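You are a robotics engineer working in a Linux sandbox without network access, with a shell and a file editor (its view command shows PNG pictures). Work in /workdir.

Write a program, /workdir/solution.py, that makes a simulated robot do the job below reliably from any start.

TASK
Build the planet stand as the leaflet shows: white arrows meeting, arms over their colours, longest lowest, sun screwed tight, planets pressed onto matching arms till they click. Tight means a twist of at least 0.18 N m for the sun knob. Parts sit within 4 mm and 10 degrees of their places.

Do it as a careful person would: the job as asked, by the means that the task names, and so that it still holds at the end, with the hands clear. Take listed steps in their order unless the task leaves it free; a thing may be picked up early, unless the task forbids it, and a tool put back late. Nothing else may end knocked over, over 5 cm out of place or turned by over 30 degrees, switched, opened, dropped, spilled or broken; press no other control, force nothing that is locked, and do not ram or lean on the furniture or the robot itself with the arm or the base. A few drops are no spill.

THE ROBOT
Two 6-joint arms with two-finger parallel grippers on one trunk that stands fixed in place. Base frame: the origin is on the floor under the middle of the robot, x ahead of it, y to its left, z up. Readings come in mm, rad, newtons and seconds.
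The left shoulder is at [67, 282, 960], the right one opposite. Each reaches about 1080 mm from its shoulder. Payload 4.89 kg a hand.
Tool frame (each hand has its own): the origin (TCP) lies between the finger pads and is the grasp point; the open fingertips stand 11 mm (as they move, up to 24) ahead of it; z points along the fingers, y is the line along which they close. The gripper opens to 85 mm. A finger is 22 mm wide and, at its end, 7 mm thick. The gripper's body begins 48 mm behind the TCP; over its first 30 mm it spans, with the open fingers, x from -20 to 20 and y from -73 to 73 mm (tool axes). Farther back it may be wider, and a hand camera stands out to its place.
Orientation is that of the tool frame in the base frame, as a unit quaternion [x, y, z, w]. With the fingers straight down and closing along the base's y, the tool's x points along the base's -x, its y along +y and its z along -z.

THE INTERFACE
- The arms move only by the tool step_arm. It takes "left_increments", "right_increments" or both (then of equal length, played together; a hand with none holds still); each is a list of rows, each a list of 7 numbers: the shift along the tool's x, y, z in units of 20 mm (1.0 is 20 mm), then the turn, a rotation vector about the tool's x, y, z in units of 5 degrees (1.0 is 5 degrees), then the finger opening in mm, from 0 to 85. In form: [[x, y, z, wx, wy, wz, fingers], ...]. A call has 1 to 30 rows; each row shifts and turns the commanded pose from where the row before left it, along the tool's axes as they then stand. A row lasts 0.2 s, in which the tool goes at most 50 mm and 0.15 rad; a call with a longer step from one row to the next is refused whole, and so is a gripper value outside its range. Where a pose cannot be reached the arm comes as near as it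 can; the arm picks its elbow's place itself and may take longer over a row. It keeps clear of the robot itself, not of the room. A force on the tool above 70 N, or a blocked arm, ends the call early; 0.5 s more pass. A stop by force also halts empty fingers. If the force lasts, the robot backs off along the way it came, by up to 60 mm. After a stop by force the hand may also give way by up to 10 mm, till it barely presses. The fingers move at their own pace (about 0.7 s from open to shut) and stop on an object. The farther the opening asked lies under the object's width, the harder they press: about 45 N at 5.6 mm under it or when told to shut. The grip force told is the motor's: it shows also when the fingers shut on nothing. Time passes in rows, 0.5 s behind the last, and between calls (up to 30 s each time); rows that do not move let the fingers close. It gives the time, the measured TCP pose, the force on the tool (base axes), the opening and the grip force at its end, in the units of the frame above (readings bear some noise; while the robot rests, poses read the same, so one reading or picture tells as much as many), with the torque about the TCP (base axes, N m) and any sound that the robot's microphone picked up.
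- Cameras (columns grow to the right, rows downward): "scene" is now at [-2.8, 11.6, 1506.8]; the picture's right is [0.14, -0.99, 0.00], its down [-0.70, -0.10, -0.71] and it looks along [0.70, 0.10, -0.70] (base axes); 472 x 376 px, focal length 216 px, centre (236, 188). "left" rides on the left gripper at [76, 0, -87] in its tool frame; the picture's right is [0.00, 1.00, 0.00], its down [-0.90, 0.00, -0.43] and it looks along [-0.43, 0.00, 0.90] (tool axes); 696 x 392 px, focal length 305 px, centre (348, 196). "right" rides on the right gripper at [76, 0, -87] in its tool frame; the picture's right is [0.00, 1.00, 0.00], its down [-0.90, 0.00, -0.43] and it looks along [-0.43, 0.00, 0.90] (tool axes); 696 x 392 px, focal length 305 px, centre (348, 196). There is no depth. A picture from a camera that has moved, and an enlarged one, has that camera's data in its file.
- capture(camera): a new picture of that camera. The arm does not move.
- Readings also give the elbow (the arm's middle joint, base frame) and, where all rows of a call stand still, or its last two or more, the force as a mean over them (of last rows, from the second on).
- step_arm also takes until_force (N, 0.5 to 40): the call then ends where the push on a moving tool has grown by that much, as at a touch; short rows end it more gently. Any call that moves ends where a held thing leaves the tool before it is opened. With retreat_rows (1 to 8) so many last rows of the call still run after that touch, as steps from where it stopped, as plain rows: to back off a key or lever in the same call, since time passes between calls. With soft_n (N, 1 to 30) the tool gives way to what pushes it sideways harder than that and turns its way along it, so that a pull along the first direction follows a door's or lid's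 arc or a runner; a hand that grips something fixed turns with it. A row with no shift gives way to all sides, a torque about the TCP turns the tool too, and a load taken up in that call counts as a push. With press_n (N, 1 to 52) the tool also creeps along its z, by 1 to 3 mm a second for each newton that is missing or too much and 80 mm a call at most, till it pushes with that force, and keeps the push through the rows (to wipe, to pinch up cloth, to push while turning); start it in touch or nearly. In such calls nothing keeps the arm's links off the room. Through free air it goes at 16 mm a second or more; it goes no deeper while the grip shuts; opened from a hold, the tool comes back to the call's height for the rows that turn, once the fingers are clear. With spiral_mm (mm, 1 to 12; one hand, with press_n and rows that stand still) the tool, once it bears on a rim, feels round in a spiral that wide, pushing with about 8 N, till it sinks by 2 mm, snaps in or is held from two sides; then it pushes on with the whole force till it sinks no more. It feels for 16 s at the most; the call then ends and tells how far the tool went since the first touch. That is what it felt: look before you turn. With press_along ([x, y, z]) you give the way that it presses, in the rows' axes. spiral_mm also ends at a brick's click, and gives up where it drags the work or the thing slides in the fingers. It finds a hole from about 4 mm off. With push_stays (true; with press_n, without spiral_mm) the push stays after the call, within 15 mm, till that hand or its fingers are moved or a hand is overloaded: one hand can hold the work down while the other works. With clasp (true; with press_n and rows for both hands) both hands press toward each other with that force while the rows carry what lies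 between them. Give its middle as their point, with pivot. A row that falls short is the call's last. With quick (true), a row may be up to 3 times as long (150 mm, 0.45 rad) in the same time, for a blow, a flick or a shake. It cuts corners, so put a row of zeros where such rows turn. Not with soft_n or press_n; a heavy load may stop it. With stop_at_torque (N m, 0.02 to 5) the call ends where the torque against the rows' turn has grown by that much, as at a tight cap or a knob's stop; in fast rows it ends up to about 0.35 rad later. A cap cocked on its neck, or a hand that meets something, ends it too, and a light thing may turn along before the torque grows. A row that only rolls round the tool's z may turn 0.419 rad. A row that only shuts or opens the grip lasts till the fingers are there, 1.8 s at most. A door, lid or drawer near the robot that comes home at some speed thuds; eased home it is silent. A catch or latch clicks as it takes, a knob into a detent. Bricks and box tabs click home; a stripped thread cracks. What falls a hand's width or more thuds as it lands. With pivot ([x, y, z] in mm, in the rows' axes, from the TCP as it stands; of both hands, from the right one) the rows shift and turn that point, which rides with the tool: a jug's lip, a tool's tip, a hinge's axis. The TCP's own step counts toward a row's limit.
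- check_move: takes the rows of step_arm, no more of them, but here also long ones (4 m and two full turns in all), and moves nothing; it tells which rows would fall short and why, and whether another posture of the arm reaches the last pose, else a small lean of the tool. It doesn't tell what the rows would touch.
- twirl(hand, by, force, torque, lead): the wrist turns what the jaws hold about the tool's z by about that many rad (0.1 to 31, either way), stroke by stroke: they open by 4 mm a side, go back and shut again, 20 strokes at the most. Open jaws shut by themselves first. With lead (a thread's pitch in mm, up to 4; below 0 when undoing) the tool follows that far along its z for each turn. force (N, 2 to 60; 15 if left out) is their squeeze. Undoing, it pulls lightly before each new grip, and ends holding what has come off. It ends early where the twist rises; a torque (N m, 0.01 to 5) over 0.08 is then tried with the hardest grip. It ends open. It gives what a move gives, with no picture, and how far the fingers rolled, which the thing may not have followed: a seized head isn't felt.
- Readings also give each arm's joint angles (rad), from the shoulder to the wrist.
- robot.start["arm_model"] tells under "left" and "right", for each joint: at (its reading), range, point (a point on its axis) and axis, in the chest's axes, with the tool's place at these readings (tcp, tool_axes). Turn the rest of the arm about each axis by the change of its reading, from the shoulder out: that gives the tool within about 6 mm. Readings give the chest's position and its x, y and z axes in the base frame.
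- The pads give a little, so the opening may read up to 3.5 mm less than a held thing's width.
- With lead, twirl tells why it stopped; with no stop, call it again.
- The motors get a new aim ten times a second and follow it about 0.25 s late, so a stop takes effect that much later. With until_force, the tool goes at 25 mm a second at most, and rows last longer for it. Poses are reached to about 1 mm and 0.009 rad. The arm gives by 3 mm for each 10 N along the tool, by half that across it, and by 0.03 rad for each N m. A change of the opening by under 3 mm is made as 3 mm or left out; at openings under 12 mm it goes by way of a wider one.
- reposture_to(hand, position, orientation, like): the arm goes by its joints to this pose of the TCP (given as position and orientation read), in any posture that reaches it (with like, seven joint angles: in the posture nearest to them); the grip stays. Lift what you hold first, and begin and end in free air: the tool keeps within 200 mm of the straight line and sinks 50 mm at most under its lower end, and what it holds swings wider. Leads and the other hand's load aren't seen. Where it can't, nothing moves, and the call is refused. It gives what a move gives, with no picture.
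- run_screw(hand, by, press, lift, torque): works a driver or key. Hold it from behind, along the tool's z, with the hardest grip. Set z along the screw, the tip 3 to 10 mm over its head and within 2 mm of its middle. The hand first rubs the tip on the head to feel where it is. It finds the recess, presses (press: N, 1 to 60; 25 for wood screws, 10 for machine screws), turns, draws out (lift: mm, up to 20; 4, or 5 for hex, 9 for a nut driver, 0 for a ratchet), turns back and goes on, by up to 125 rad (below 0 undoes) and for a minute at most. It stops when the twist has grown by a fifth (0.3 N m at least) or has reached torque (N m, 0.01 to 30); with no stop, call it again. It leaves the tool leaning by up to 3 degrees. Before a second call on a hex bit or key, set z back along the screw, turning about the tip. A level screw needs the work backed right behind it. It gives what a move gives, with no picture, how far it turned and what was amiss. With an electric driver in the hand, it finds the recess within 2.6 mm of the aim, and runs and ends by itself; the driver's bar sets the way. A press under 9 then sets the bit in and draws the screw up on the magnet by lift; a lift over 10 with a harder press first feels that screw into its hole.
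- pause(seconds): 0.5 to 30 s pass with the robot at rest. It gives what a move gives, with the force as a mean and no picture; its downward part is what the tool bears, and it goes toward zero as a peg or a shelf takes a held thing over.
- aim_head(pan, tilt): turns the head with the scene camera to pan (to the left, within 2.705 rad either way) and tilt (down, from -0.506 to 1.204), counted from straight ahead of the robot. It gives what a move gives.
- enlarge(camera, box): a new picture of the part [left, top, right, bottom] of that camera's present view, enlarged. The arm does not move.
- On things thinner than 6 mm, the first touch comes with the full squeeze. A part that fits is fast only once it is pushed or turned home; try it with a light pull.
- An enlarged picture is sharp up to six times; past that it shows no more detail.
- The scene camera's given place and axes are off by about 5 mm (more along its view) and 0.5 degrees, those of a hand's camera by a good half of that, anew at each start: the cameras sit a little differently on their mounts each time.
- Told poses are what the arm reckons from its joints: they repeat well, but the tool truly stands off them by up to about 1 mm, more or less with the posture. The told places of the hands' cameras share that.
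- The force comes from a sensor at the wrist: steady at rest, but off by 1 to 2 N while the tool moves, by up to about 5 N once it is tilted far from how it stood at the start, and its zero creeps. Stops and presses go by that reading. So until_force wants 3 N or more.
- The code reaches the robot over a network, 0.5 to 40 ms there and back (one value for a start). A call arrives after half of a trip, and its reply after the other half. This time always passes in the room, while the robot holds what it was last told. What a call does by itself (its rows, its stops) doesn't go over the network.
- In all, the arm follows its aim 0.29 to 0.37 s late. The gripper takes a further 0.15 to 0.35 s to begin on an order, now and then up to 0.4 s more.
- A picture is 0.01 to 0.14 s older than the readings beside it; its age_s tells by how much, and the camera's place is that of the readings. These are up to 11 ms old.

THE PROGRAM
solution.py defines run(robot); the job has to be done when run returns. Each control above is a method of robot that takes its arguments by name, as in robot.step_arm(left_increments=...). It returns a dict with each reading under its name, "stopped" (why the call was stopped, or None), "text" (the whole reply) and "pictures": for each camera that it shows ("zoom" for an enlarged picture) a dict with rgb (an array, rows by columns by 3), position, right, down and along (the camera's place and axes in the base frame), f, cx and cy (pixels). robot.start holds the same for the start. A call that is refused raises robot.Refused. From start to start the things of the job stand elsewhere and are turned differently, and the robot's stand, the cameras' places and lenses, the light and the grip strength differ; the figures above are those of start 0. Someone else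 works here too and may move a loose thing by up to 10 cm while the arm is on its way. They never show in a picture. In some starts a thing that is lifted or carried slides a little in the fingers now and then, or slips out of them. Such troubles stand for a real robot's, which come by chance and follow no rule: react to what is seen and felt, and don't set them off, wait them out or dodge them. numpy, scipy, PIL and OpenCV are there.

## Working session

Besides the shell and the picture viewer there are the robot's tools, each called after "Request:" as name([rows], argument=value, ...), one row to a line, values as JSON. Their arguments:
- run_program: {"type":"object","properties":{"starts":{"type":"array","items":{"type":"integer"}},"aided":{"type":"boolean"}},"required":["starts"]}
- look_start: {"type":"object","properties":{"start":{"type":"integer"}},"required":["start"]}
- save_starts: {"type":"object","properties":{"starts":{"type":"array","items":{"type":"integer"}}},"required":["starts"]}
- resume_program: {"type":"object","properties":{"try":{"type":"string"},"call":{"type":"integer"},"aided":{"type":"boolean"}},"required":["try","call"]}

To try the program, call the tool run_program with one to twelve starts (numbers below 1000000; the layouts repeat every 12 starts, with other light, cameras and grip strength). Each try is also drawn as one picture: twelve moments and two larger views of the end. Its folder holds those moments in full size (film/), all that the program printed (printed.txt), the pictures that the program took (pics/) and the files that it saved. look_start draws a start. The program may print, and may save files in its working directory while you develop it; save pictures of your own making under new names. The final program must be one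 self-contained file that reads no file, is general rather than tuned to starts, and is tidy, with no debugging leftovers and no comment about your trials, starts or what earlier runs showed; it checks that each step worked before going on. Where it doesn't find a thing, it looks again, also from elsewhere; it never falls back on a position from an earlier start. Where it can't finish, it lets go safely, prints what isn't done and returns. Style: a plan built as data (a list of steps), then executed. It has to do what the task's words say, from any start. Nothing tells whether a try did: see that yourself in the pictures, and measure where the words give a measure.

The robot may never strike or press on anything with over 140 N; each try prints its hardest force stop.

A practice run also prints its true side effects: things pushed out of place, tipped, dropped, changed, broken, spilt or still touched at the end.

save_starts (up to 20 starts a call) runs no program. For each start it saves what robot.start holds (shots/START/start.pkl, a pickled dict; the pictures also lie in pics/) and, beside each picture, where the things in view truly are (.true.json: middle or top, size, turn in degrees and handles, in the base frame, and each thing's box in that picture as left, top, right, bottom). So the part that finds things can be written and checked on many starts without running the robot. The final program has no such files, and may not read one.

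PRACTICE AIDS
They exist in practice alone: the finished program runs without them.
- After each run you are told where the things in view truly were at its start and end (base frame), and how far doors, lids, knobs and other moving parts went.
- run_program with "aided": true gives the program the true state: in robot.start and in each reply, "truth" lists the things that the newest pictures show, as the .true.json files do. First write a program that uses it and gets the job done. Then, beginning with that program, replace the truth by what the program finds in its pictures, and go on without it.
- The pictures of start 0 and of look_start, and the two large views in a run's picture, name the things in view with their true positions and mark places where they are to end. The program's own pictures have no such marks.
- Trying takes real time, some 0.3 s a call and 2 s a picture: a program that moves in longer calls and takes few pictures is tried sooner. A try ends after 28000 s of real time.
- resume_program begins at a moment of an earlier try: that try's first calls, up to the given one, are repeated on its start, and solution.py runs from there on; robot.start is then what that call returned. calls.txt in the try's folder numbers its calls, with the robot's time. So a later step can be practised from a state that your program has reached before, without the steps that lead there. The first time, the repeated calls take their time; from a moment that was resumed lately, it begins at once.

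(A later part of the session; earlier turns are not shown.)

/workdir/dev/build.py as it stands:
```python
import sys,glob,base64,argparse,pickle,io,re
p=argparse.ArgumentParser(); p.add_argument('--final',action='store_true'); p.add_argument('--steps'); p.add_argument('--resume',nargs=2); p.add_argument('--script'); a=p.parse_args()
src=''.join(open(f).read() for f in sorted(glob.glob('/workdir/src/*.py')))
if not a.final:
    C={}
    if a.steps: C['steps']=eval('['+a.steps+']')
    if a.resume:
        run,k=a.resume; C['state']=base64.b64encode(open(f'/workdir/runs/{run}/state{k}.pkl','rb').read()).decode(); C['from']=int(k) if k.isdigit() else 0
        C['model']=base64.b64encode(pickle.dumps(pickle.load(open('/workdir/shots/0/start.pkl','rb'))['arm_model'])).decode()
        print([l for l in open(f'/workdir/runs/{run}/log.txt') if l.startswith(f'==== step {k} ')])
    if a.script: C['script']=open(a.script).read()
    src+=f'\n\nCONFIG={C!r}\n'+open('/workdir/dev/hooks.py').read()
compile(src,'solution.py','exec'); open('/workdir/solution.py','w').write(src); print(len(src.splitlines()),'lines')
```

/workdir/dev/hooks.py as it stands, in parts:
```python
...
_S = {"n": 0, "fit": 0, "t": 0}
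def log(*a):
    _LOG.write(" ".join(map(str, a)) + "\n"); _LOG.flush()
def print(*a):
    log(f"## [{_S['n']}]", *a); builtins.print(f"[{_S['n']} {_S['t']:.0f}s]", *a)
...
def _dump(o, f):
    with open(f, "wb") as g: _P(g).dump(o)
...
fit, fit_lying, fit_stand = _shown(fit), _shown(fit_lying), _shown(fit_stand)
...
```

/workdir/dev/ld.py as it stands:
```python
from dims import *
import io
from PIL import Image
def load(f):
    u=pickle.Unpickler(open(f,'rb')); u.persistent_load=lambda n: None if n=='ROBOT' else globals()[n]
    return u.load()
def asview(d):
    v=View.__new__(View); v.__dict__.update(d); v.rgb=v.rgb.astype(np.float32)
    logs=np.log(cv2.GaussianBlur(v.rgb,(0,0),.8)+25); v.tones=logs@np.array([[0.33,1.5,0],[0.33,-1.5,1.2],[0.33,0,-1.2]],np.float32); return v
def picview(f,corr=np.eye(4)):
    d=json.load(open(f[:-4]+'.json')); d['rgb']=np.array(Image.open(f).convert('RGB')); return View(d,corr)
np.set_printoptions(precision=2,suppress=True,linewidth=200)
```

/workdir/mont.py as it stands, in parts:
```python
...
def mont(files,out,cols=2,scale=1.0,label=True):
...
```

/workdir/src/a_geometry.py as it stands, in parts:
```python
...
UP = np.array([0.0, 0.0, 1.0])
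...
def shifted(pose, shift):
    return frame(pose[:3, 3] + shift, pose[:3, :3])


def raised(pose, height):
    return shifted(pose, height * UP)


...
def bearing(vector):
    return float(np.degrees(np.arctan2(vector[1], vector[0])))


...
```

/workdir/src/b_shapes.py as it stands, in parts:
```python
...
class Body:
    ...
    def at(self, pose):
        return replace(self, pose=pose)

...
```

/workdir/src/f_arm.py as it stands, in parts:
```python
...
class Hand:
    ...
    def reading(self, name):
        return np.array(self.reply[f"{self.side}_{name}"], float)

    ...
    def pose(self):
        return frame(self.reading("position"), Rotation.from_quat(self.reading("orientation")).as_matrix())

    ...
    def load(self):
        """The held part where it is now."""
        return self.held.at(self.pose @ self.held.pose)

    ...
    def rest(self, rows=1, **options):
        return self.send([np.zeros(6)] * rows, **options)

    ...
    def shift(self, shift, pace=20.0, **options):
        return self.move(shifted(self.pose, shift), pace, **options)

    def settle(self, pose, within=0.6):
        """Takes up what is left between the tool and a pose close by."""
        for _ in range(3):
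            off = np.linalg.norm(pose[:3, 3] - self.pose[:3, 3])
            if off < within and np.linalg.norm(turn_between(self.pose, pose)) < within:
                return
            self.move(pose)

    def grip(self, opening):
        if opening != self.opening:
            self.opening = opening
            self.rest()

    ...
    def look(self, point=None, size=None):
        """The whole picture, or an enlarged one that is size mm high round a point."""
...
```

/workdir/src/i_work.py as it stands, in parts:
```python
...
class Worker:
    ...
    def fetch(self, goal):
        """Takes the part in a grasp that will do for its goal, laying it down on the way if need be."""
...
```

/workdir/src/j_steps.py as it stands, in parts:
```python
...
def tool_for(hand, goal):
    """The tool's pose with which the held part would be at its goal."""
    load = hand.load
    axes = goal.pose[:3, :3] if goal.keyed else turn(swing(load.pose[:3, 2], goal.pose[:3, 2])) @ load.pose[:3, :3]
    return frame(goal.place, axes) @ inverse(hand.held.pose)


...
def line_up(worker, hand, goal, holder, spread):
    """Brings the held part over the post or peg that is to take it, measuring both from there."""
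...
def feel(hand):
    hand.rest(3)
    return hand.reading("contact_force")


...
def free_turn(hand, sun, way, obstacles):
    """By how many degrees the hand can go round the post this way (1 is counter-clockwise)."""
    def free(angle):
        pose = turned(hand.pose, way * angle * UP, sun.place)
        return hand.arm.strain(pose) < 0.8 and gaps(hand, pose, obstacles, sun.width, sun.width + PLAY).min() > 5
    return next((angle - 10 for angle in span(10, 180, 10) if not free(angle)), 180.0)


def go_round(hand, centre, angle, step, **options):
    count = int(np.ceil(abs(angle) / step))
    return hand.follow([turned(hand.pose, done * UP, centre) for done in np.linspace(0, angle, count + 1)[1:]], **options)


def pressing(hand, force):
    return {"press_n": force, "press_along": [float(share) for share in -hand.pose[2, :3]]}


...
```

Request:
resume_program(try="020_start0", call=584)

```text
start 0: the program ran to its end; ended at 1019 s after 85 calls; force stops 0; side effects: planet red is still touched; picture: runs/021_start0/film.png
truly, at the start (base frame, mm): zodiac dial middle [861.0, 295.0, 755.0], turned -8.0 degrees; blue planet arm middle [768.0, -117.0, 764.0], turned 91.0 degrees; brass spacer middle [699.0, -225.0, 754.0], turned 130.0 degrees; orange planet arm middle [882.0, -161.0, 764.0], turned -94.0 degrees; brass spacer middle [993.0, -338.0, 745.0], turned 138.0 degrees; red planet arm middle [661.0, 45.0, 764.0], turned 169.0 degrees; brass spacer middle [926.0, -294.0, 754.0], turned 18.0 degrees; green planet arm middle [690.0, 205.0, 764.0], turned 96.0 degrees; brass spacer middle [698.0, -90.0, 754.0], turned 161.0 degrees; grey planet arm middle [938.0, -114.0, 764.0], turned -75.0 degrees; brass spacer middle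 [773.0, -249.0, 754.0], turned 114.0 degrees; blue planet middle [681.0, 424.0, 765.0], turned -90.0 degrees; orange planet middle [893.0, 531.0, 757.0], turned 67.0 degrees; green planet middle [862.0, 493.0, 762.0], turned 3.0 degrees; grey planet middle [893.0, 423.0, 760.0], turned -149.0 degrees; sun knob middle [686.0, 335.0, 768.0], turned 95.0 degrees
truly, at the end (base frame, mm): zodiac dial middle [859.0, 84.0, 779.0], turned -91.0 degrees; blue planet arm middle [860.0, 141.0, 801.0], turned 90.0 degrees; orange planet arm middle [901.0, 59.0, 821.0], turned -31.0 degrees; brass spacer middle [859.0, 84.0, 821.0], turned 165.0 degrees; red planet arm middle [825.0, 65.0, 840.0], turned -151.0 degrees; brass spacer middle [860.0, 84.0, 840.0], turned 61.0 degrees; brass spacer middle [860.0, 84.0, 801.0], turned 26.0 degrees; grey planet arm middle [859.0, 60.0, 880.0], turned -93.0 degrees; blue planet middle [678.0, 424.0, 765.0], turned -91.0 degrees; orange planet middle [893.0, 531.0, 757.0], turned 67.0 degrees; red planet middle [402.0, 408.0, 1075.0], turned 20.0 degrees; sun knob middle [860.0, 84.0, 910.0], turned -31.0 degrees
[579 937s] touch [-1.8  0.2  0.6] [-0.41 -0.58  4.  ]
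[580 939s] press 6 [-1.4  0.1  0.9] [-0.33 -0.53  3.98] None
[581 940s] press 10 [-0.1 -0.2  3.2] [-0.62 -0.25  0.22] None
[582 942s] press 14 [ 0.7 -0.2  9.2] [-0.7  -0.58 -0.48] None
[583 944s] press 18 [ 0.9 -0.2 12.4] [-0.79 -0.35 -0.9 ] None
[584 945s] press 24 [ 0.2  0.4 17. ] [ 0.08  0.02 -1.54] None
[588 949s] pull [ 3.1 -0.2  8.1] [ 0.28  0.15 -1.48]
[615 984s] touch [-0.4  2.   0.9] [-0.33  0.37  4.18]
[616 986s] press 6 [-0.8  0.2  0.3] [-0.33  0.27  4.28] None
[617 988s] press 10 [ 0.7  2.2 -0.5] [-0.03  0.29  1.25] None
[618 989s] press 14 [0.  0.8 8.8] [-0.14  0.04 -0.26] None
[619 991s] press 18 [ 0.   0.8 12.4] [-0.12  0.   -0.49] None
[620 993s] press 24 [ 3.5  0.4 18.4] [-0.19  0.19 -1.36] None
[624 997s] pull [1.2 0.4 9.2] [-0.14 -0.08 -1.32]
[639 1014s] red planet: the red planet is not properly in the hand
```

```bash
cd /workdir && cut -c1-200 runs/021_start0/log.txt | sed -n 1,200p | grep -v "travel\|settle" | cut -c1-190
```

```text
556 907s l shift n=3  851.1 80.3 972.8 F 0.5 -4.3 2.9 T 0.13 0.33 0.53 w 49.9  
==== step 12 grey planet call 556 time 906.8
558 913s l rest<grip<go_and_look<locate n=1  885.2 414.9 853.3 F 0.1 0.3 0.5 T -0.05 0.01 -0.01 w 84.9  
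   fit1 look_round tray q=0.92 at [818.73  82.92 749.26] d [-0.53  0.02 -0.  ] rot [-0.    0.   -0.01] tilt 0.0 yaw 89.9
   fit2 locate grey planet q=0.78 at [896.05 423.12 761.1 ] d [-1.95 -1.13 -0.16] rot [-42.32  70.88   1.01] tilt 82.5 yaw -46.0
   grasp grey planet 2.57 left (80, 180) 0.9s
   fit3 pick_up grey planet q=0.77 at [895.8  423.24 761.28] d [-0.25  0.12  0.18] rot [ 0.11  0.06 -0.89] tilt 82.5 yaw -46.8
564 919s l pick_up<fetch n=4 {'until_force': 5} 896.3 424.0 778.7 F 0.4 0.1 0.4 T -0.01 0.04 -0.01 w 34.5  
565 921s l rest<grip<pick_up<fetch n=1  896.4 423.9 778.9 F 0.2 0.4 0.0 T -0.08 0.04 0.01 w 23.7  
566 922s l shift<pick_up n=5  896.2 423.9 818.8 F 0.7 0.2 -0.6 T -0.04 0.08 -0.01 w 23.7  
   fit4 check_hold grey planet q=0.60 at [895.84 423.25 800.55] d [ 0.38 -0.23 -0.63] rot [ 0.25 -0.51  0.2 ] tilt 82.0 yaw -45.7
   fit5 line_up grey arm q=0.69 at [859.14  84.36 871.7 ] d [-0.62  0.36  0.44] rot [-0.13 -0.   -1.94] tilt 0.1 yaw -91.9
   fit6 check_hold grey planet q=0.62 at [857.87  28.58 933.09] d [ 0.75 -0.1   1.22] rot [ 0.46 -1.61  0.  ] tilt 1.9 yaw -15.1
577 934s l rest<feel<press_on n=3  839.0 22.9 922.9 F 0.4 -5.5 4.7 T -0.02 0.7 0.85 w 23.7  
578 936s l shift<press_on n=9 {'until_force': 4} 838.6 23.2 914.5 F 0.7 -5.9 4.9 T -0.03 0.74 0.9 w 23.7 stopped in row 7 (left hand): FORCE 
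579 937s l rest<feel<press_on n=3  839.0 23.1 914.8 F -1.4 -5.3 5.3 T 0.0 0.74 0.91 w 23.7  
## [579] touch [-1.8  0.2  0.6] [-0.41 -0.58  4.  ]
580 939s l rest<press_on n=5 {'press_n': 6} 839.1 23.1 914.8 F -1.0 -5.4 5.6 T -0.01 0.75 0.9 w 23.7  
## [580] press 6 [-1.4  0.1  0.9] [-0.33 -0.53  3.98] None
581 940s l rest<press_on n=5 {'press_n': 10} 838.8 23.4 911.0 F 0.3 -5.7 7.9 T -0.01 0.71 0.91 w 23.7  
## [581] press 10 [-0.1 -0.2  3.2] [-0.62 -0.25  0.22] None
582 942s l rest<press_on n=5 {'press_n': 14} 838.7 23.1 910.2 F 1.1 -5.7 13.9 T 0.01 0.61 0.92 w 23.7  
## [582] press 14 [ 0.7 -0.2  9.2] [-0.7  -0.58 -0.48] None
583 944s l rest<press_on n=5 {'press_n': 18} 838.6 23.3 909.7 F 1.3 -5.7 17.1 T 0.01 0.55 0.91 w 23.7  
## [583] press 18 [ 0.9 -0.2 12.4] [-0.79 -0.35 -0.9 ] None
584 945s l rest<press_on n=5 {'press_n': 24} 839.5 23.6 909.1 F 0.6 -5.1 21.7 T 0.01 0.56 0.88 w 23.7  {'heard': 'snap'}
## [584] press 24 [ 0.2  0.4 17. ] [ 0.08  0.02 -1.54] None
585 946s l rest<feel<press_on n=3  839.4 23.6 909.1 F 3.4 -5.4 22.4 T 0.03 0.45 0.84 w 23.7  
586 947s l shift<press_on n=1  839.8 23.8 909.2 F 2.5 -5.8 14.7 T 0.01 0.59 0.85 w 23.7  
587 948s l shift<press_on n=1  839.8 23.8 909.3 F 3.9 -6.1 12.6 T -0.01 0.56 0.84 w 23.7  
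588 949s l rest<feel<press_on n=3  839.7 23.8 909.3 F 3.5 -5.7 12.8 T -0.03 0.6 0.79 w 23.7  
## [588] pull [ 3.1 -0.2  8.1] [ 0.28  0.15 -1.48]
589 951s l rest<grip<let_go<press_on n=1  839.7 23.8 909.2 F 0.1 -5.7 5.4 T -0.03 0.75 0.86 w 34.5  
590 952s l shift<let_go n=3  839.9 22.9 945.9 F 0.0 -5.9 4.9 T 0.0 0.67 0.85 w 34.5  
==== step 13 green planet call 591 time 952.3
594 960s l rest<grip<go_and_look<locate n=1  857.1 482.3 857.1 F 0.1 -0.2 0.2 T 0.0 0.0 -0.02 w 85.1  
   fit7 look_round tray q=0.88 at [818.02  83.3  749.26] d [-0.71  0.38 -0.  ] rot [-0.    0.   -0.02] tilt 0.0 yaw 89.9
   fit8 look_round orange planet q=1.00 at [888.72 531.6  757.43] d [0.6  0.9  0.17] rot [-36.19 -77.33   6.12] tilt 85.3 yaw 60.3
   fit9 locate green planet q=0.90 at [864.33 490.43 761.36] d [ 0.71  0.73 -1.91] rot [47.7  66.66 -6.84] tilt 81.9 yaw 37.3
   grasp green planet 6.39 left (70, 165) 1.3s
   fit10 pick_up green planet q=0.88 at [864.14 490.16 762.23] d [-0.19 -0.27  0.87] rot [-1.33 -2.59 -4.42] tilt 79.1 yaw 29.0
601 969s l pick_up<fetch n=4 {'until_force': 5} 866.4 487.4 777.2 F 0.1 0.7 -0.6 T -0.08 0.03 -0.01 w 38.0  
602 971s l rest<grip<pick_up<fetch n=1  866.4 487.5 777.2 F 0.2 0.8 -0.5 T -0.1 0.03 -0.02 w 27.6  
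603 972s l shift<pick_up n=5  866.3 487.5 817.2 F 0.4 0.6 -1.8 T -0.07 0.1 -0.01 w 27.6  
   fit11 check_hold green planet q=0.78 at [863.45 490.24 802.33] d [-0.43  0.19  0.1 ] rot [-1.78 -1.96 -0.47] tilt 76.5 yaw 24.9
   fit12 line_up green arm q=0.63 at [859.8   84.09 851.4 ] d [0.05 0.09 0.14] rot [ 0.08 -0.15 -2.15] tilt 0.2 yaw 27.8
   fit13 check_hold green planet q=0.81 at [922.05 119.79 914.17] d [-0.25 -0.21  0.25] rot [-0.27 -0.39  0.  ] tilt 0.6 yaw -44.7
613 981s l rest<feel<press_on n=3  919.5 130.2 909.3 F -0.7 -2.7 5.1 T 0.9 0.2 0.26 w 27.6  
614 983s l shift<press_on n=9 {'until_force': 4} 919.9 131.4 901.1 F -0.6 -2.3 5.6 T 0.98 0.15 0.39 w 27.6 stopped in row 7 (left hand): FORCE 
615 984s l rest<feel<press_on n=3  920.0 131.0 901.4 F -1.1 -0.7 6.0 T 0.95 0.15 0.38 w 27.6  
## [615] touch [-0.4  2.   0.9] [-0.33  0.37  4.18]
616 986s l rest<press_on n=5 {'press_n': 6} 920.0 130.9 901.5 F -1.5 -2.5 5.4 T 0.92 0.16 0.37 w 27.6  
## [616] press 6 [-0.8  0.2  0.3] [-0.33  0.27  4.28] None
617 988s l rest<press_on n=5 {'press_n': 10} 920.3 130.9 898.5 F 0.0 -0.5 4.6 T 1.01 0.2 0.31 w 27.6  
## [617] press 10 [ 0.7  2.2 -0.5] [-0.03  0.29  1.25] None
618 989s l rest<press_on n=5 {'press_n': 14} 920.2 130.7 896.9 F -0.7 -1.9 13.9 T 0.87 0.18 0.28 w 27.6  
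## [618] press 14 [0.  0.8 8.8] [-0.14  0.04 -0.26] None
619 991s l rest<press_on n=5 {'press_n': 18} 920.2 130.7 896.6 F -0.7 -1.9 17.5 T 0.8 0.2 0.27 w 27.6  
## [619] press 18 [ 0.   0.8 12.4] [-0.12  0.   -0.49] None
620 993s l rest<press_on n=5 {'press_n': 24} 920.1 130.9 895.7 F 2.8 -2.3 23.5 T 0.69 0.33 0.33 w 27.6  {'heard': 'snap'}
## [620] press 24 [ 3.5  0.4 18.4] [-0.19  0.19 -1.36] None
621 994s l rest<feel<press_on n=3  920.0 131.0 895.7 F 2.1 -2.3 23.5 T 0.67 0.31 0.39 w 27.6  
622 995s l shift<press_on n=1  920.1 130.8 895.8 F -0.4 -1.9 16.7 T 0.76 0.44 0.32 w 27.1  
623 996s l shift<press_on n=1  920.0 130.9 895.8 F 3.2 -1.9 14.8 T 0.77 0.42 0.36 w 27.1  
624 997s l rest<feel<press_on n=3  920.2 130.6 895.8 F 0.5 -2.3 14.3 T 0.81 0.25 0.29 w 27.1  
## [624] pull [1.2 0.4 9.2] [-0.14 -0.08 -1.32]
625 998s l rest<grip<let_go<press_on n=1  920.2 130.6 895.9 F -0.7 -2.6 5.7 T 0.91 0.21 0.25 w 38.0  
626 1000s l shift<let_go n=3  919.4 129.9 930.6 F -0.5 -3.0 4.7 T 0.8 0.21 0.24 w 38.0  
==== step 14 red planet call 627 time 999.6
629 1005s l rest<grip<go_and_look<locate n=1  782.6 501.2 855.3 F -0.1 -0.4 -0.3 T 0.06 -0.02 0.01 w 85.1  
   fit14 look_round tray q=0.55 at [819.15  84.07 749.26] d [ 1.12  0.78 -0.  ] rot [-0.    0.   -0.07] tilt 0.0 yaw 89.8
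   fit15 locate red planet q=0.76 at [788.63 491.85 758.27] d [ 0.5  -1.35 -3.99] rot [89.74  6.92  5.56] tilt 90.0 yaw 8.0
   grasp red planet 1.69 left (80, 180) 1.2s
   fit16 pick_up red planet q=0.62 at [787.74 492.08 758.9 ] d [-0.89  0.24  0.64] rot [ 0.57  0.08 -0.57] tilt 90.5 yaw 7.4
635 1011s l pick_up<fetch n=4 {'until_force': 5} 788.1 489.4 775.2 F 0.4 0.3 -0.5 T -0.05 0.07 0.0 w 36.1  
636 1013s l rest<grip<pick_up<fetch n=1  788.1 489.4 775.2 F 0.1 0.3 -0.4 T -0.08 0.05 -0.01 w 25.5  
637 1014s l shift<pick_up n=5  788.0 488.6 815.2 F 0.3 0.4 -1.2 T -0.06 0.06 -0.04 w 25.5  
   fit17 check_hold red planet q=0.38 at [787.51 491.39 799.73] d [0.03 0.13 0.83] rot [-3.03 -0.4   1.06] tilt 87.5 yaw 8.4
   fit18 check_hold red planet q=0.42 at [787.38 492.04 800.71] d [-0.1   0.78  1.8 ] rot [-1.36 -0.2   0.05] tilt 89.2 yaw 7.4
## [639] red planet: the red planet is not properly in the hand
```

View /workdir/runs/021_start0/film.png

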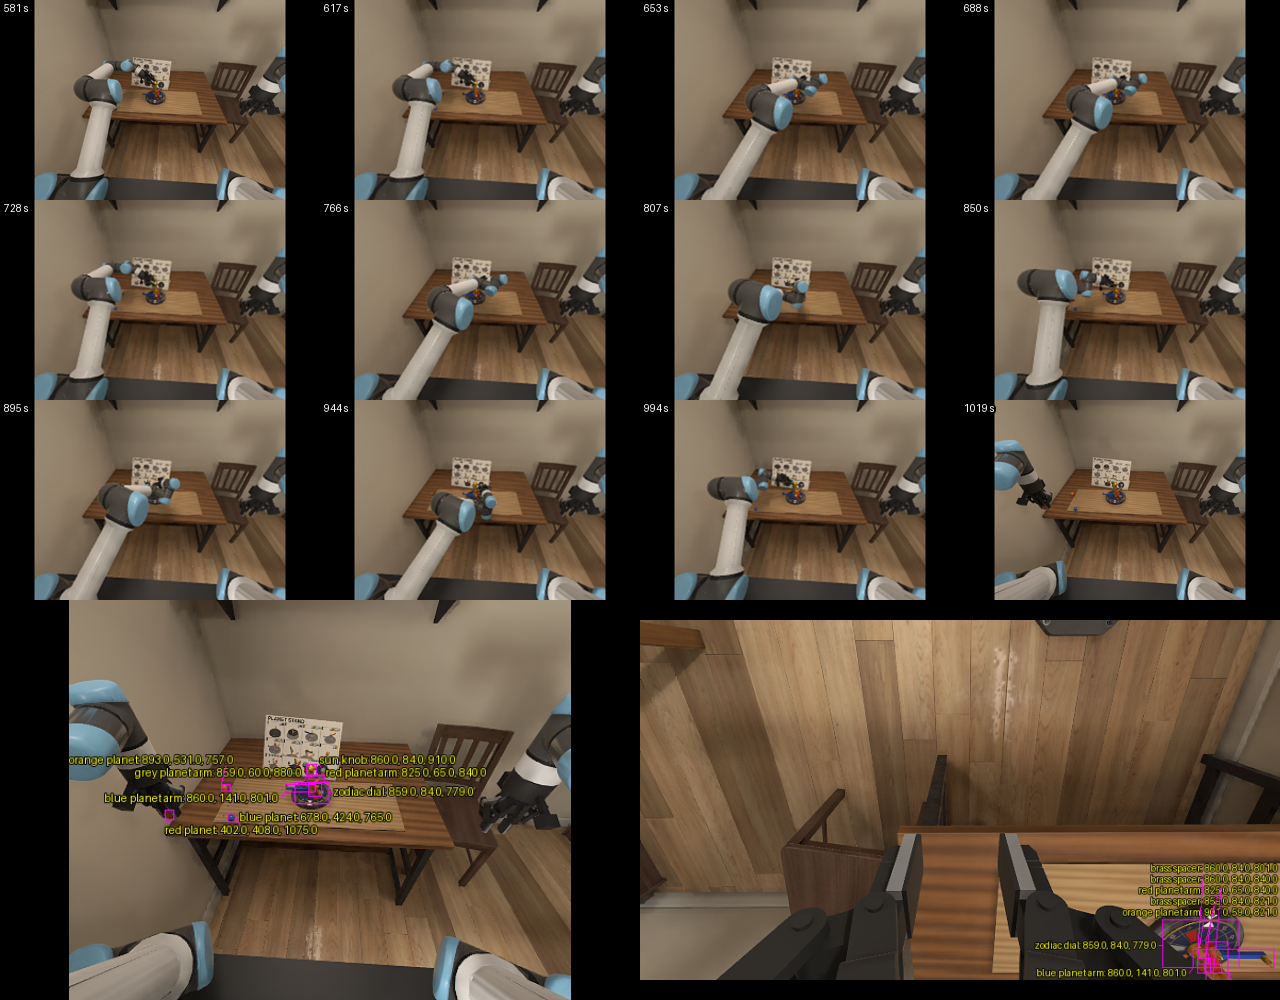

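```bash
cd /workdir && python3 - <<'E'
import sys; sys.path.insert(0,'dev')
from ld import *
fs=sorted(glob.glob('runs/021_start0/fits/*.jpg'))
ims=[cv2.imread(f) for f in fs if any(f.split('/')[-1].startswith(k) for k in('004','005','012','015','016','017'))]
mont(ims,'v/a.png',2)
E
grep -h heard runs/*/log.txt | cut -c1-200
```

```text
360 524s l travel<park<travel n=20  400.5 412.0 1085.1 F 0.0 0.0 0.4 T 0.0 0.0 -0.01 w 49.7  {'heard': 'thud, thud, thud'}
584 945s l rest<press_on n=5 {'press_n': 24} 839.5 23.6 909.1 F 0.6 -5.1 21.7 T 0.01 0.56 0.88 w 23.7  {'heard': 'snap'}
620 993s l rest<press_on n=5 {'press_n': 24} 920.1 130.9 895.7 F 2.8 -2.3 23.5 T 0.69 0.33 0.33 w 27.6  {'heard': 'snap'}
```

View /workdir/v/a.png

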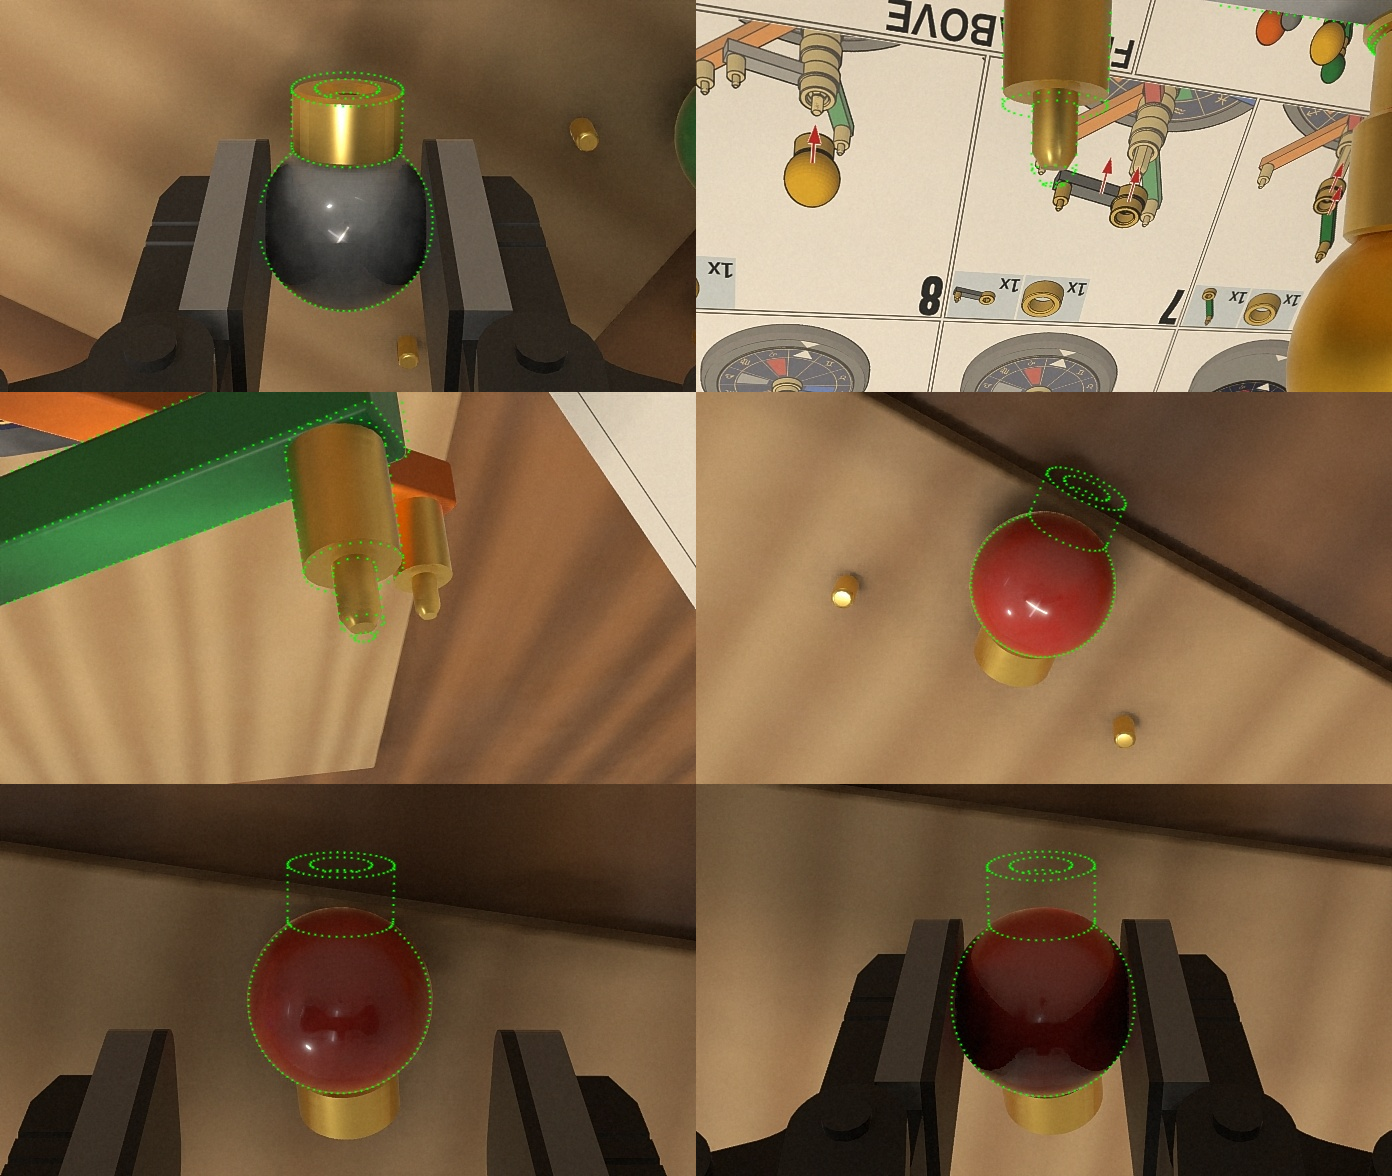

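```bash
cd /workdir && cat runs/018_start0/printed.txt | cut -c1-120 | head -30; echo; cat runs/019_start0/printed.txt | cut -c1-120; echo; cat runs/020_start0/printed.txt | cut -c1-100; grep -n "fit" runs/019_start0/log.txt | cut -c1-170
```

```text
[379 543s] [ 0.63 -0.4  13.13] [0.4 0.3 4.8] -0.02
[381 545s] [-0.3   0.01 13.08] [ 0.  -0.2  3.9] 0.02
[383 547s] [-0.39 -0.18 13.05] [ 0.7 -1.1  3.7] 0.03
[385 550s] [-0.79  0.25 13.21] [0.5 0.4 4.2] 0.03
[387 552s] [-0.53  0.09 13.03] [0.4 0.6 3.9] 0.02
[389 554s] [-0.43  0.44 13.19] [0.  0.8 3.2] 0.02
[391 556s] [-0.86  0.22 13.16] [-0.2  0.2  3.4] -0.07
[393 559s] [-0.36  0.72 13.15] [ 0.4 -0.2  3.5] -0.03
[395 561s] [ 0.07  0.48 13.21] [2.1 0.  4.7] 0.03
[397 563s] [-0.05  0.46 13.31] [ 1.3 -1.   4.1] 0.04
[399 566s] [ 0.02  0.64 12.99] [0.9 0.3 4.2] 0.05
[401 568s] [ 0.42  0.27 12.81] [ 0.8 -0.5  4.2] -0.02
[403 570s] [ 0.4   0.66 12.96] [1.  0.1 3.6] 0.0
[405 572s] [ 0.42  0.43 13.01] [ 0.9 -0.7  4.2] 0.0
[407 575s] [ 0.46  0.29 13.18] [0.6 0.9 4.1] 0.02
[409 577s] [ 0.7  -0.18 13.07] [ 1.1 -0.1  3.8] -0.04
[411 579s] [ 0.92  0.11 12.86] [1.  0.3 3.2] -0.01
[414 581s] pull [ 0.81  0.11 12.86] [0.2 0.  0.4]
[416 583s] pull [ 0.73  0.12 13.64] [-0.1  0.3 -0.8]
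[418 585s] pull [ 0.63  0.02 14.74] [ 0.   0.3 -0.9]
[420 587s] pull [ 0.62 -0.29 15.35] [ 0.2  0.4 -1. ]

[376 540s] [-0.46  0.2  11.55] [0.6 1.  3.1] 0.02
[378 542s] [-0.43  0.32 11.2 ] [1.  1.6 4. ] 0.05
[380 544s] [-0.36  0.25 10.95] [0.6 2.  3.3] 0.11
[382 547s] [-0.18  0.39  9.45] [0.3 0.8 0.1] -0.11
[384 549s] [-0.27  0.33  9.84] [0.  0.1 0.2] -0.03
[386 551s] [-0.26  0.21  9.84] [ 0.6 -0.5  0.3] 0.04
[388 554s] [0.15 0.17 9.95] [ 0.7 -0.3  0. ] -0.02
[390 556s] [ 0.25 -0.19  9.44] [0.4 0.3 0.8] -0.04
[392 558s] [0.4  0.08 9.78] [-0.1 -0.1 -0.1] 0.01
[394 560s] [ 0.19 -0.22  9.56] [0.1 0.1 0.2] 0.0
[396 563s] [ 0.16 -0.05  9.66] [-0.2  0.7  0. ] -0.04
[398 565s] [-0.15 -0.55  8.08] [-3.8 -1.3 -4.7] 0.03
[400 567s] [-0.23 -0.55  7.95] [-1.7 -2.1 -6.6] 0.01
[402 570s] [-0.39 -0.62  8.13] [-3.7 -1.6 -6.2] -0.07
[404 572s] [-0.79 -0.53  8.02] [-4.3 -1.4 -7. ] 0.0
[406 574s] [-0.96 -0.55  8.04] [-4.4 -2.1 -6. ] -0.05
[409 576s] pull [-0.98 -0.53  8.02] [-4.2 -2.1 -8.4]
[411 578s] pull [-0.88 -0.53  8.02] [ -3.8  -2.  -10.8]
[413 580s] pull [-0.87 -0.52  8.01] [ -3.5  -1.9 -12.6]
[415 582s] pull [-0.87 -0.52  8.01] [ -3.2  -1.8 -14.9]

[425 600s] 0 7.21 0.93 -160 False
[433 617s] 160 6.72 0.62 -160 False
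[439 631s] 320 6.13 0.55 -160 False
[447 647s] 480 5.6 0.48 -160 False
[455 663s] 640 4.98 0.57 -160 False
[463 680s] 800 4.71 0.64 -160 False
[470 696s] 960 3.82 0.55 -160 False
[478 712s] 1120 3.49 0.57 -160 False
[486 728s] 1280 2.8 0.72 -160 False
[494 744s] 1440 1.87 0.64 -160 False
[501 759s] 1600 1.54 0.5 -160 False
[514 790s] 1760 1.09 0.63 -160 False
[529 823s] 1920 0.82 0.81 -160 False
[544 856s] 2080 0.04 0.43 -160 False
[552 867s] 2240 -0.31 0.45 -1 True
[555 870s] twist -0.1
[558 875s] -1.8 0.15
[560 877s] -3.6 0.25
[562 879s] -5.7 0.2
[564 882s] -7.5 0.24
[566 884s] -9.7 0.28
[568 886s] -11.4 0.34
[570 888s] -13.6 0.31
[572 891s] -15.4 0.35
[574 893s] -17.5 0.38
[576 895s] -19.4 0.41
[578 898s] -21.5 0.43
[580 900s] -23.5 0.47
[582 902s] -25.4 0.51
[584 904s] -27.4 0.52
5:   fit1 look_round tray q=0.67 at [819.26  82.9  749.26] d [-0.55 -3.23 -0.  ] rot [-0.   -0.   -0.23] tilt 0.0 yaw 89.9
6:   fit2 locate sun q=0.87 at [687.25 329.13 766.98] d [ 2.29 -3.99 -2.28] rot [76.9   3.34  2.89] tilt 77.0 yaw 4.0
9:   fit3 pick_up sun q=0.91 at [686.8  329.57 767.93] d [-0.45  0.44  0.94] rot [0.54 0.13 0.39] tilt 77.5 yaw 4.4
14:   fit4 check_hold sun q=0.93 at [686.12 329.66 807.48] d [-0.32  0.13 -0.16] rot [ 0.22  0.   -0.08] tilt 77.7 yaw 4.4
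17:   fit5 line_up post q=0.67 at [860.81  84.49 773.29] d [1.05 0.48 0.03] rot [-0.  0.  0.] tilt 0.0 yaw 90.0
18:   fit6 check_hold sun q=0.93 at [860.19  83.84 944.24] d [ 0.21 -0.37  0.3 ] rot [-0.19 -0.48  0.  ] tilt 0.8 yaw 75.1
```

```bash
cd /workdir && cat > /tmp/sC.py <<'E'
b=worker.bench
goal=plan[11].part.at(b.base.pose@plan[11].part.pose)
hand=worker.fetch(goal)
goal,seat=line_up(worker,hand,goal,b.post,(1.2,1.2,.5,0,0,0))
obstacles=b.obstacles()
go_round(hand,goal.place,free_turn(hand,goal,1,obstacles),8)
def st(tag): print(tag,hand.load.place-goal.place,feel(hand)-zero,hand.reply.get('heard'))
for err in ((2.5,0,0),(-1,-1.5,0),(0,0,0)):
    hand.settle(shifted(raised(tool_for(hand,goal),goal.way+3),err),.4)
    zero=feel(hand)
    hand.shift(-10*UP,2,until_force=4); st('touch')
    hand.rest(3,spiral_mm=4,**pressing(hand,max(zero[2],0)+6)); log(hand.reply['text']); print(hand.reply['stopped']); st('spiral')
    hand.look(goal.place-20*UP,50)
    if err[0]: hand.shift(10*UP,2,until_force=12); st('lift')
_dump((worker,_S["n"],[s.part for s in plan]),"stateA.pkl"); log("==== step A ",_S["n"])
for k in range(8):
    go_round(hand,goal.place,-15,5); st('turn')
    hand.shift(4*UP); st(' up'); hand.shift(-4*UP)
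E
python3 dev/build.py --resume 016_start0 11 --script /tmp/sC.py
```

```text
['==== step 11 sun call 314 time 458.5\n']
1649 lines
```

Request:
resume_program(try="016_start0", call=314)

```text
start 0: the program ran to its end; ended at 593 s after 90 calls; force stops 0; side effects: planet sun is still touched; picture: runs/022_start0/film.png
truly, at the start (base frame, mm): zodiac dial middle [861.0, 295.0, 755.0], turned -8.0 degrees; blue planet arm middle [768.0, -117.0, 764.0], turned 91.0 degrees; brass spacer middle [699.0, -225.0, 754.0], turned 130.0 degrees; orange planet arm middle [882.0, -161.0, 764.0], turned -94.0 degrees; brass spacer middle [993.0, -338.0, 745.0], turned 138.0 degrees; red planet arm middle [661.0, 45.0, 764.0], turned 169.0 degrees; brass spacer middle [926.0, -294.0, 754.0], turned 18.0 degrees; green planet arm middle [690.0, 205.0, 764.0], turned 96.0 degrees; brass spacer middle [698.0, -90.0, 754.0], turned 161.0 degrees; grey planet arm middle [938.0, -114.0, 764.0], turned -75.0 degrees; brass spacer middle [773.0, -249.0, 754.0], turned 114.0 degrees; blue planet middle [681.0, 424.0, 765.0], turned -90.0 degrees; orange planet middle [893.0, 531.0, 757.0], turned 67.0 degrees; green planet middle [862.0, 493.0, 762.0], turned 3.0 degrees; grey planet middle [893.0, 423.0, 760.0], turned -149.0 degrees; sun knob middle [686.0, 335.0, 768.0], turned 95.0 degrees
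truly, at the end (base frame, mm): zodiac dial middle [861.0, 85.0, 779.0], turned -90.0 degrees; blue planet arm middle [861.0, 142.0, 801.0], turned 90.0 degrees; brass spacer middle [861.0, 84.0, 882.0], turned -65.0 degrees; orange planet arm middle [903.0, 61.0, 821.0], turned -30.0 degrees; brass spacer middle [860.0, 85.0, 821.0], turned 167.0 degrees; red planet arm middle [826.0, 65.0, 841.0], turned -150.0 degrees; brass spacer middle [861.0, 85.0, 841.0], turned 63.0 degrees; green planet arm middle [889.0, 101.0, 861.0], turned 30.0 degrees; brass spacer middle [861.0, 84.0, 801.0], turned 27.0 degrees; grey planet arm middle [861.0, 60.0, 880.0], turned -90.0 degrees; blue planet middle [680.0, 424.0, 765.0], turned -90.0 degrees; orange planet middle [893.0, 531.0, 757.0], turned 67.0 degrees; red planet middle [789.0, 491.0, 761.0], turned -77.0 degrees; green planet middle [862.0, 493.0, 762.0], turned 3.0 degrees; grey planet middle [894.0, 423.0, 760.0], turned -149.0 degrees; sun knob middle [861.0, 85.0, 918.0], turned 115.0 degrees
[341 497s] touch [ 2.51  0.45 12.16] [-0.1  0.2  0.9] None
[342 503s] stopped in row 3 (left hand): it sank and bears again, or is held from two sides; the commanded pose is now the measured one
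[343 505s] spiral [-0.52  1.2   7.3 ] [-0.4 -0.5  0.7] None
[346 508s] lift [ 0.69  1.69 17.19] [-0.1  0.1 -0.5] None
[350 513s] touch [-0.96 -1.21 12.25] [ 0.  -0.5  1.5] None
[351 520s] stopped in row 3 (left hand): it sank and bears again, or is held from two sides; the commanded pose is now the measured one
[352 521s] spiral [-0.45  1.66  7.41] [ 1.8 -1.6  2. ] None
[355 524s] lift [-0.45  1.97 17.72] [-0.2 -1.   0.9] None
[361 531s] touch [-0.09  1.19  9.32] [0.3 0.6 0.8] None
[362 549s] None
[363 550s] spiral [0.32 1.27 7.8 ] [-3.1  1.6  2.2] None
[366 552s] turn [-0.28  1.17  7.38] [-7.6  3.5 -0.1] None
[368 554s]  up [0.79 1.38 7.65] [-6.   3.2 -5.3] None
[371 558s] turn [0.18 0.81 7.17] [-7.5  1.7  2. ] None
[373 560s]  up [0.59 0.84 7.34] [-6.6  1.3 -3.1] None
[376 563s] turn [0.46 0.71 7.34] [-6.9  1.2  1.8] None
[378 565s]  up [0.64 0.68 7.29] [-6.9 -0.8 -2.9] None
[381 568s] turn [0.6  0.21 7.01] [-5.9 -1.1  4.1] None
[383 570s]  up [0.67 0.21 7.07] [-6.1 -1.1 -0.6] None
[386 574s] turn [ 0.81 -0.02  7.03] [-6.6 -2.4  3.1] None
[388 576s]  up [ 1.   -0.01  7.  ] [-6.9 -1.6 -3. ] None
[391 579s] turn [ 0.57 -0.31  7.03] [-6.6 -1.5  3.9] None
[393 581s]  up [ 0.66 -0.28  7.  ] [-6.5 -1.1 -2.8] None
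[396 585s] turn [ 0.67 -0.41  6.94] [-7.6 -2.9  4. ] None
[398 587s]  up [ 1.01 -0.38  7.04] [-9.   0.1 -2.5] None
[401 590s] turn [ 0.34 -0.51  6.82] [-8.   1.   3.1] None
[403 592s]  up [ 0.64 -0.59  6.89] [-7.4  1.3 -4.7] None
```

```bash
cd /workdir && python3 - <<'E'
import sys; sys.path.insert(0,'dev')
from ld import *
D=np.vstack([np.loadtxt(f'runs/{r}/ft.txt') for r in('020_start0',)]); D=D[D[:,2]==0]
D2=np.loadtxt('runs/021_start0/ft.txt'); D2=D2[D2[:,2]==0]
def parts(D):
    R=Rotation.from_quat(D[:,6:10]).as_matrix(); return D[:,3:6],R[:,:,2],D[:,10:13],D[:,13:16],D[:,16]
P,Z,F,T,W=parts(D); P2,Z2,F2,T2,W2=parts(D2)
o=W>45; X=np.c_[Z,np.ones(len(Z))]
A=np.linalg.lstsq(X[o],F[o],rcond=None)[0]; print(A, 'res',(F[o]-X[o]@A).std(0), o.sum())
# lever
for L in(.15,.157,.165,.175,.185): print(L,(T[o]-np.cross(-L*Z[o],F[o])).std(0),(T[o]-np.cross(-L*Z[o],F[o])).mean(0))
c=np.array([860.3,84.2,0])
for d,p,z,f,t,w in zip(D,P,Z,F,T,W):
    if d[0]>=513:
        f0=np.r_[z,1]@A; t0=np.cross(-.165*z,f0); fn=f-f0; tn=t-t0+np.cross((p-c)*(1,1,0)/1000,fn)
        print(int(d[0]),round(bearing(z)),w,fn.round(1),tn[2].round(2),end=' | ' if d[0]%2 else '\n')
E
```

```text
[[ 1.37 -4.64  4.36]
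 [ 0.76  0.86 -3.77]
 [-2.92 10.98 -7.05]
 [-1.88  4.21 -2.29]] res [0.23 0.26 0.25] 72
0.15 [0.01 0.06 0.03] [-0.03  0.01 -0.01]
0.157 [0.01 0.07 0.04] [-0.04  0.01 -0.02]
0.165 [0.01 0.07 0.04] [-0.05  0.01 -0.04]
0.175 [0.02 0.08 0.04] [-0.07  0.01 -0.05]
0.185 [0.03 0.09 0.05] [-0.08  0.01 -0.07]
513 -83 39.6 [2.4 8.2 0.3] 0.08 | 514 -103 39.6 [4.7 7.  0. ] 0.07
515 -103 49.9 [ 0.  -0.1 -0.2] 0.02 | 517 57 49.9 [0.3 0.4 0.2] -0.04 | 518 57 49.9 [ 0.  -0.2  0.1] -0.03
519 57 49.9 [ 0.  -0.4  0.4] -0.02 | 520 57 49.9 [-0.1 -0.3 -0. ] -0.05
521 57 38.9 [ 0.  -0.7  0. ] -0.03 | 522 37 38.9 [ 5.5 -3.6 -0.1] -0.04
523 17 38.9 [ 5.6 -3.2 -0.4] -0.04 | 524 -3 38.9 [ 4.5 -3.4 -0.1] 0.0
525 -24 38.9 [ 4.8 -5.5 -0.4] 0.09 | 526 -43 38.9 [ 4.5 -2.4  0.1] 0.06
527 -64 38.9 [ 6.5 -4.7  0.2] 0.1 | 528 -83 38.9 [ 2.6 -3.7  0. ] 0.09
529 -103 38.9 [ 0.4 -2.1  0. ] 0.13 | 530 -103 49.9 [-0.1 -0.2  0.1] 0.07
532 57 49.9 [-0.1 -0.   0.1] -0.06
533 57 49.9 [ 0.1 -0.1 -0. ] -0.03 | 534 57 49.9 [-0.1 -0.2  0.4] -0.07
535 57 49.9 [ 0.6 -0.3  0.6] 0.05 | 536 57 39.1 [ 0.5 -0.4  0.8] -0.06
537 37 39.1 [-0.5 -0.4 -0.2] 0.03 | 538 17 39.1 [ 1.4 -3.2  0. ] 0.1
539 -3 39.1 [ 0.3 -3.4 -0. ] 0.08 | 540 -23 39.1 [ 0.2 -3.  -0.5] 0.18
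541 -43 39.1 [-0.3 -2.8 -0.4] 0.19 | 542 -63 39.1 [-0.6 -2.6  0.2] 0.33
543 -83 39.1 [-0.7 -2.9 -0. ] 0.28 | 544 -103 39.1 [-1.9 -2.2  0. ] 0.37
545 -103 50.4 [-0.2 -0.1  0.4] 0.05 | 547 57 50.4 [ 0.  -0.2 -0. ] -0.03 | 548 57 50.4 [ 0.1 -0.4  0.4] -0.02
549 57 50.4 [ 0.1 -0.5  0.3] -0.02 | 550 57 50.4 [ 0.1 -0.4  0.4] -0.01
551 57 39.6 [ 0.3 -0.2  0.2] -0.03 | 552 56 39.6 [-1.2  0.6 -0. ] -0.31
553 56 39.6 [-0.8  0.4 -0. ] -0.16 | 554 57 49.9 [-0.3 -0.3 -0.1] -0.07
555 57 49.9 [ 0.  -0.2 -0.1] -0.05 | 556 57 39.6 [ 0.  -0.4  0. ] -0.08
557 55 39.6 [ 0.7 -1.4  0.5] 0.26 | 558 55 39.6 [ 0.8 -1.3  0.3] 0.09
559 53 39.6 [ 0.9 -1.7  0.3] 0.23 | 560 53 39.6 [ 0.7 -1.1  0.3] 0.17
561 51 39.6 [ 1.5 -1.8  0.3] 0.26 | 562 51 39.6 [ 0.7 -0.6  0.6] 0.09
563 49 39.6 [ 1.  -1.   1.1] 0.2 | 564 49 39.6 [ 0.7 -0.5  0.3] 0.11
565 47 39.6 [ 0.2 -1.6  0.3] 0.23 | 566 47 39.6 [ 0.  -1.   0.2] 0.12
567 45 39.6 [ 0.4 -0.4  0.3] 0.16 | 568 45 39.6 [ 0.9 -0.4  0.2] 0.17
569 43 39.6 [ 0.6 -1.4  0. ] 0.25 | 570 43 39.6 [ 0.3 -0.7  0.3] 0.11
571 41 39.6 [ 0.9 -0.8  0.4] 0.25 | 572 41 39.6 [ 0.5 -0.4  0.5] 0.13
573 39 39.6 [ 0.6 -1.2  0.2] 0.27 | 574 39 39.6 [ 0.3 -0.7  0.4] 0.14
575 37 39.6 [ 0.9 -1.1 -0.1] 0.25 | 576 37 39.6 [ 0.5 -0.7  0. ] 0.15
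577 35 39.6 [ 1.2 -1.4  0.5] 0.31 | 578 35 39.6 [ 0.6 -0.6  0.3] 0.15
579 33 39.6 [ 0.3 -1.   0. ] 0.31 | 580 33 39.6 [ 0.1 -1.   0.2] 0.17
581 31 39.6 [ 0.8 -1.3  0.7] 0.37 | 582 31 39.6 [ 0.1 -0.9  0.3] 0.19
583 29 39.6 [ 2.4 -3.3 -0.1] 0.32 | 584 29 39.6 [ 1.9 -2.8 -0. ] 0.21
585 28 49.9 [ 0.1 -0.2  0. ] -0.02 | 
```

```bash
cd /workdir && cat > /tmp/sD.py <<'E'
hand=worker.busy; hand.reply=robot.start; b=worker.bench
goal=plan[11].part.at(b.base.pose@plan[11].part.pose); goal=goal.at(shifted(goal.pose,(hand.load.place-goal.place)*(1,1,0)))
obstacles=b.obstacles(); hand.opening=50; total=0
def tz(): return hand.reading('ft_torque')[2]+np.cross((hand.pose[:3,3]-goal.place)/1000,hand.reading('contact_force'))[2]
go_round(hand,goal.place,-free_turn(hand,goal,-1,obstacles),8)
for stroke in range(3):
    hand.grip(50); base=[]
    for k in range(int(free_turn(hand,goal,1,obstacles)//20)):
        hand.rest(3); base.append(tz()); go_round(hand,goal.place,20,8)
    hand.settle(raised(tool_for(hand,goal),-.4),.5); hand.grip(32); out=[]
    for z in base[::-1]:
        s=go_round(hand,goal.place,-20,4); a=tz()-z; h=hand.reply.get('heard'); hand.rest(3); total+=20
        out.append(f"{total}:{a:.2f}/{tz()-z:.2f}"+(f" {h}" if h else "")+(" S" if s else ""))
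    print(*out)
    seen,share=fit_stand(b.base,[hand.look()],(3,3,1,0,0,5))
hand.grip(50); hand.shift(50*UP)
E
python3 dev/build.py --resume 020_start0 B --script /tmp/sD.py
```

```text
['==== step B  555\n']
1649 lines
```

Request:
resume_program(try="020_start0", call=584)

```text
start 0: the program ran to its end; ended at 1055 s after 112 calls; force stops 0; side effects: none; picture: runs/023_start0/film.png
truly, at the start (base frame, mm): zodiac dial middle [861.0, 295.0, 755.0], turned -8.0 degrees; blue planet arm middle [768.0, -117.0, 764.0], turned 91.0 degrees; brass spacer middle [699.0, -225.0, 754.0], turned 130.0 degrees; orange planet arm middle [882.0, -161.0, 764.0], turned -94.0 degrees; brass spacer middle [993.0, -338.0, 745.0], turned 138.0 degrees; red planet arm middle [661.0, 45.0, 764.0], turned 169.0 degrees; brass spacer middle [926.0, -294.0, 754.0], turned 18.0 degrees; green planet arm middle [690.0, 205.0, 764.0], turned 96.0 degrees; brass spacer middle [698.0, -90.0, 754.0], turned 161.0 degrees; grey planet arm middle [938.0, -114.0, 764.0], turned -75.0 degrees; brass spacer middle [773.0, -249.0, 754.0], turned 114.0 degrees; blue planet middle [681.0, 424.0, 765.0], turned -90.0 degrees; orange planet middle [893.0, 531.0, 757.0], turned 67.0 degrees; green planet middle [862.0, 493.0, 762.0], turned 3.0 degrees; grey planet middle [893.0, 423.0, 760.0], turned -149.0 degrees; sun knob middle [686.0, 335.0, 768.0], turned 95.0 degrees
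truly, at the end (base frame, mm): zodiac dial middle [859.0, 84.0, 779.0], turned -91.0 degrees; blue planet arm middle [860.0, 141.0, 801.0], turned 89.0 degrees; brass spacer middle [860.0, 84.0, 880.0], turned -69.0 degrees; orange planet arm middle [901.0, 59.0, 821.0], turned -31.0 degrees; brass spacer middle [859.0, 84.0, 820.0], turned 165.0 degrees; red planet arm middle [824.0, 65.0, 840.0], turned -152.0 degrees; brass spacer middle [860.0, 84.0, 840.0], turned 61.0 degrees; green planet arm middle [888.0, 99.0, 860.0], turned 28.0 degrees; brass spacer middle [860.0, 83.0, 801.0], turned 25.0 degrees; grey planet arm middle [858.0, 60.0, 880.0], turned -93.0 degrees; brass spacer middle [859.0, 84.0, 860.0], turned 126.0 degrees; blue planet middle [678.0, 424.0, 765.0], turned -90.0 degrees; sun knob middle [860.0, 84.0, 910.0], turned -45.0 degrees; planet stand base middle [860.0, 84.0, 824.0], turned -91.0 degrees; planet stand board middle [820.0, 84.0, 747.0], turned -90.0 degrees; planet stand leaflet middle [1129.0, 157.0, 873.0], turned -100.0 degrees
[591 957s] 20:0.55/0.48 40:0.91/0.92 60:0.84/0.84 80:0.45/0.49 100:0.90/0.89 120:0.83/0.79 140:0.57/0.55 160:0.65/0.56
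[627 1004s] 180:0.48/0.43 200:0.85/0.84 220:0.86/0.85 240:0.56/0.50 260:0.93/0.90 280:0.86/0.81 300:0.54/0.55 320:0.91/0.83
[664 1053s] 340:0.47/0.48 360:0.90/0.93 380:0.88/0.88 400:0.51/0.49 420:0.90/0.79 440:0.92/0.92 460:0.46/0.41 480:0.86/0.83
```

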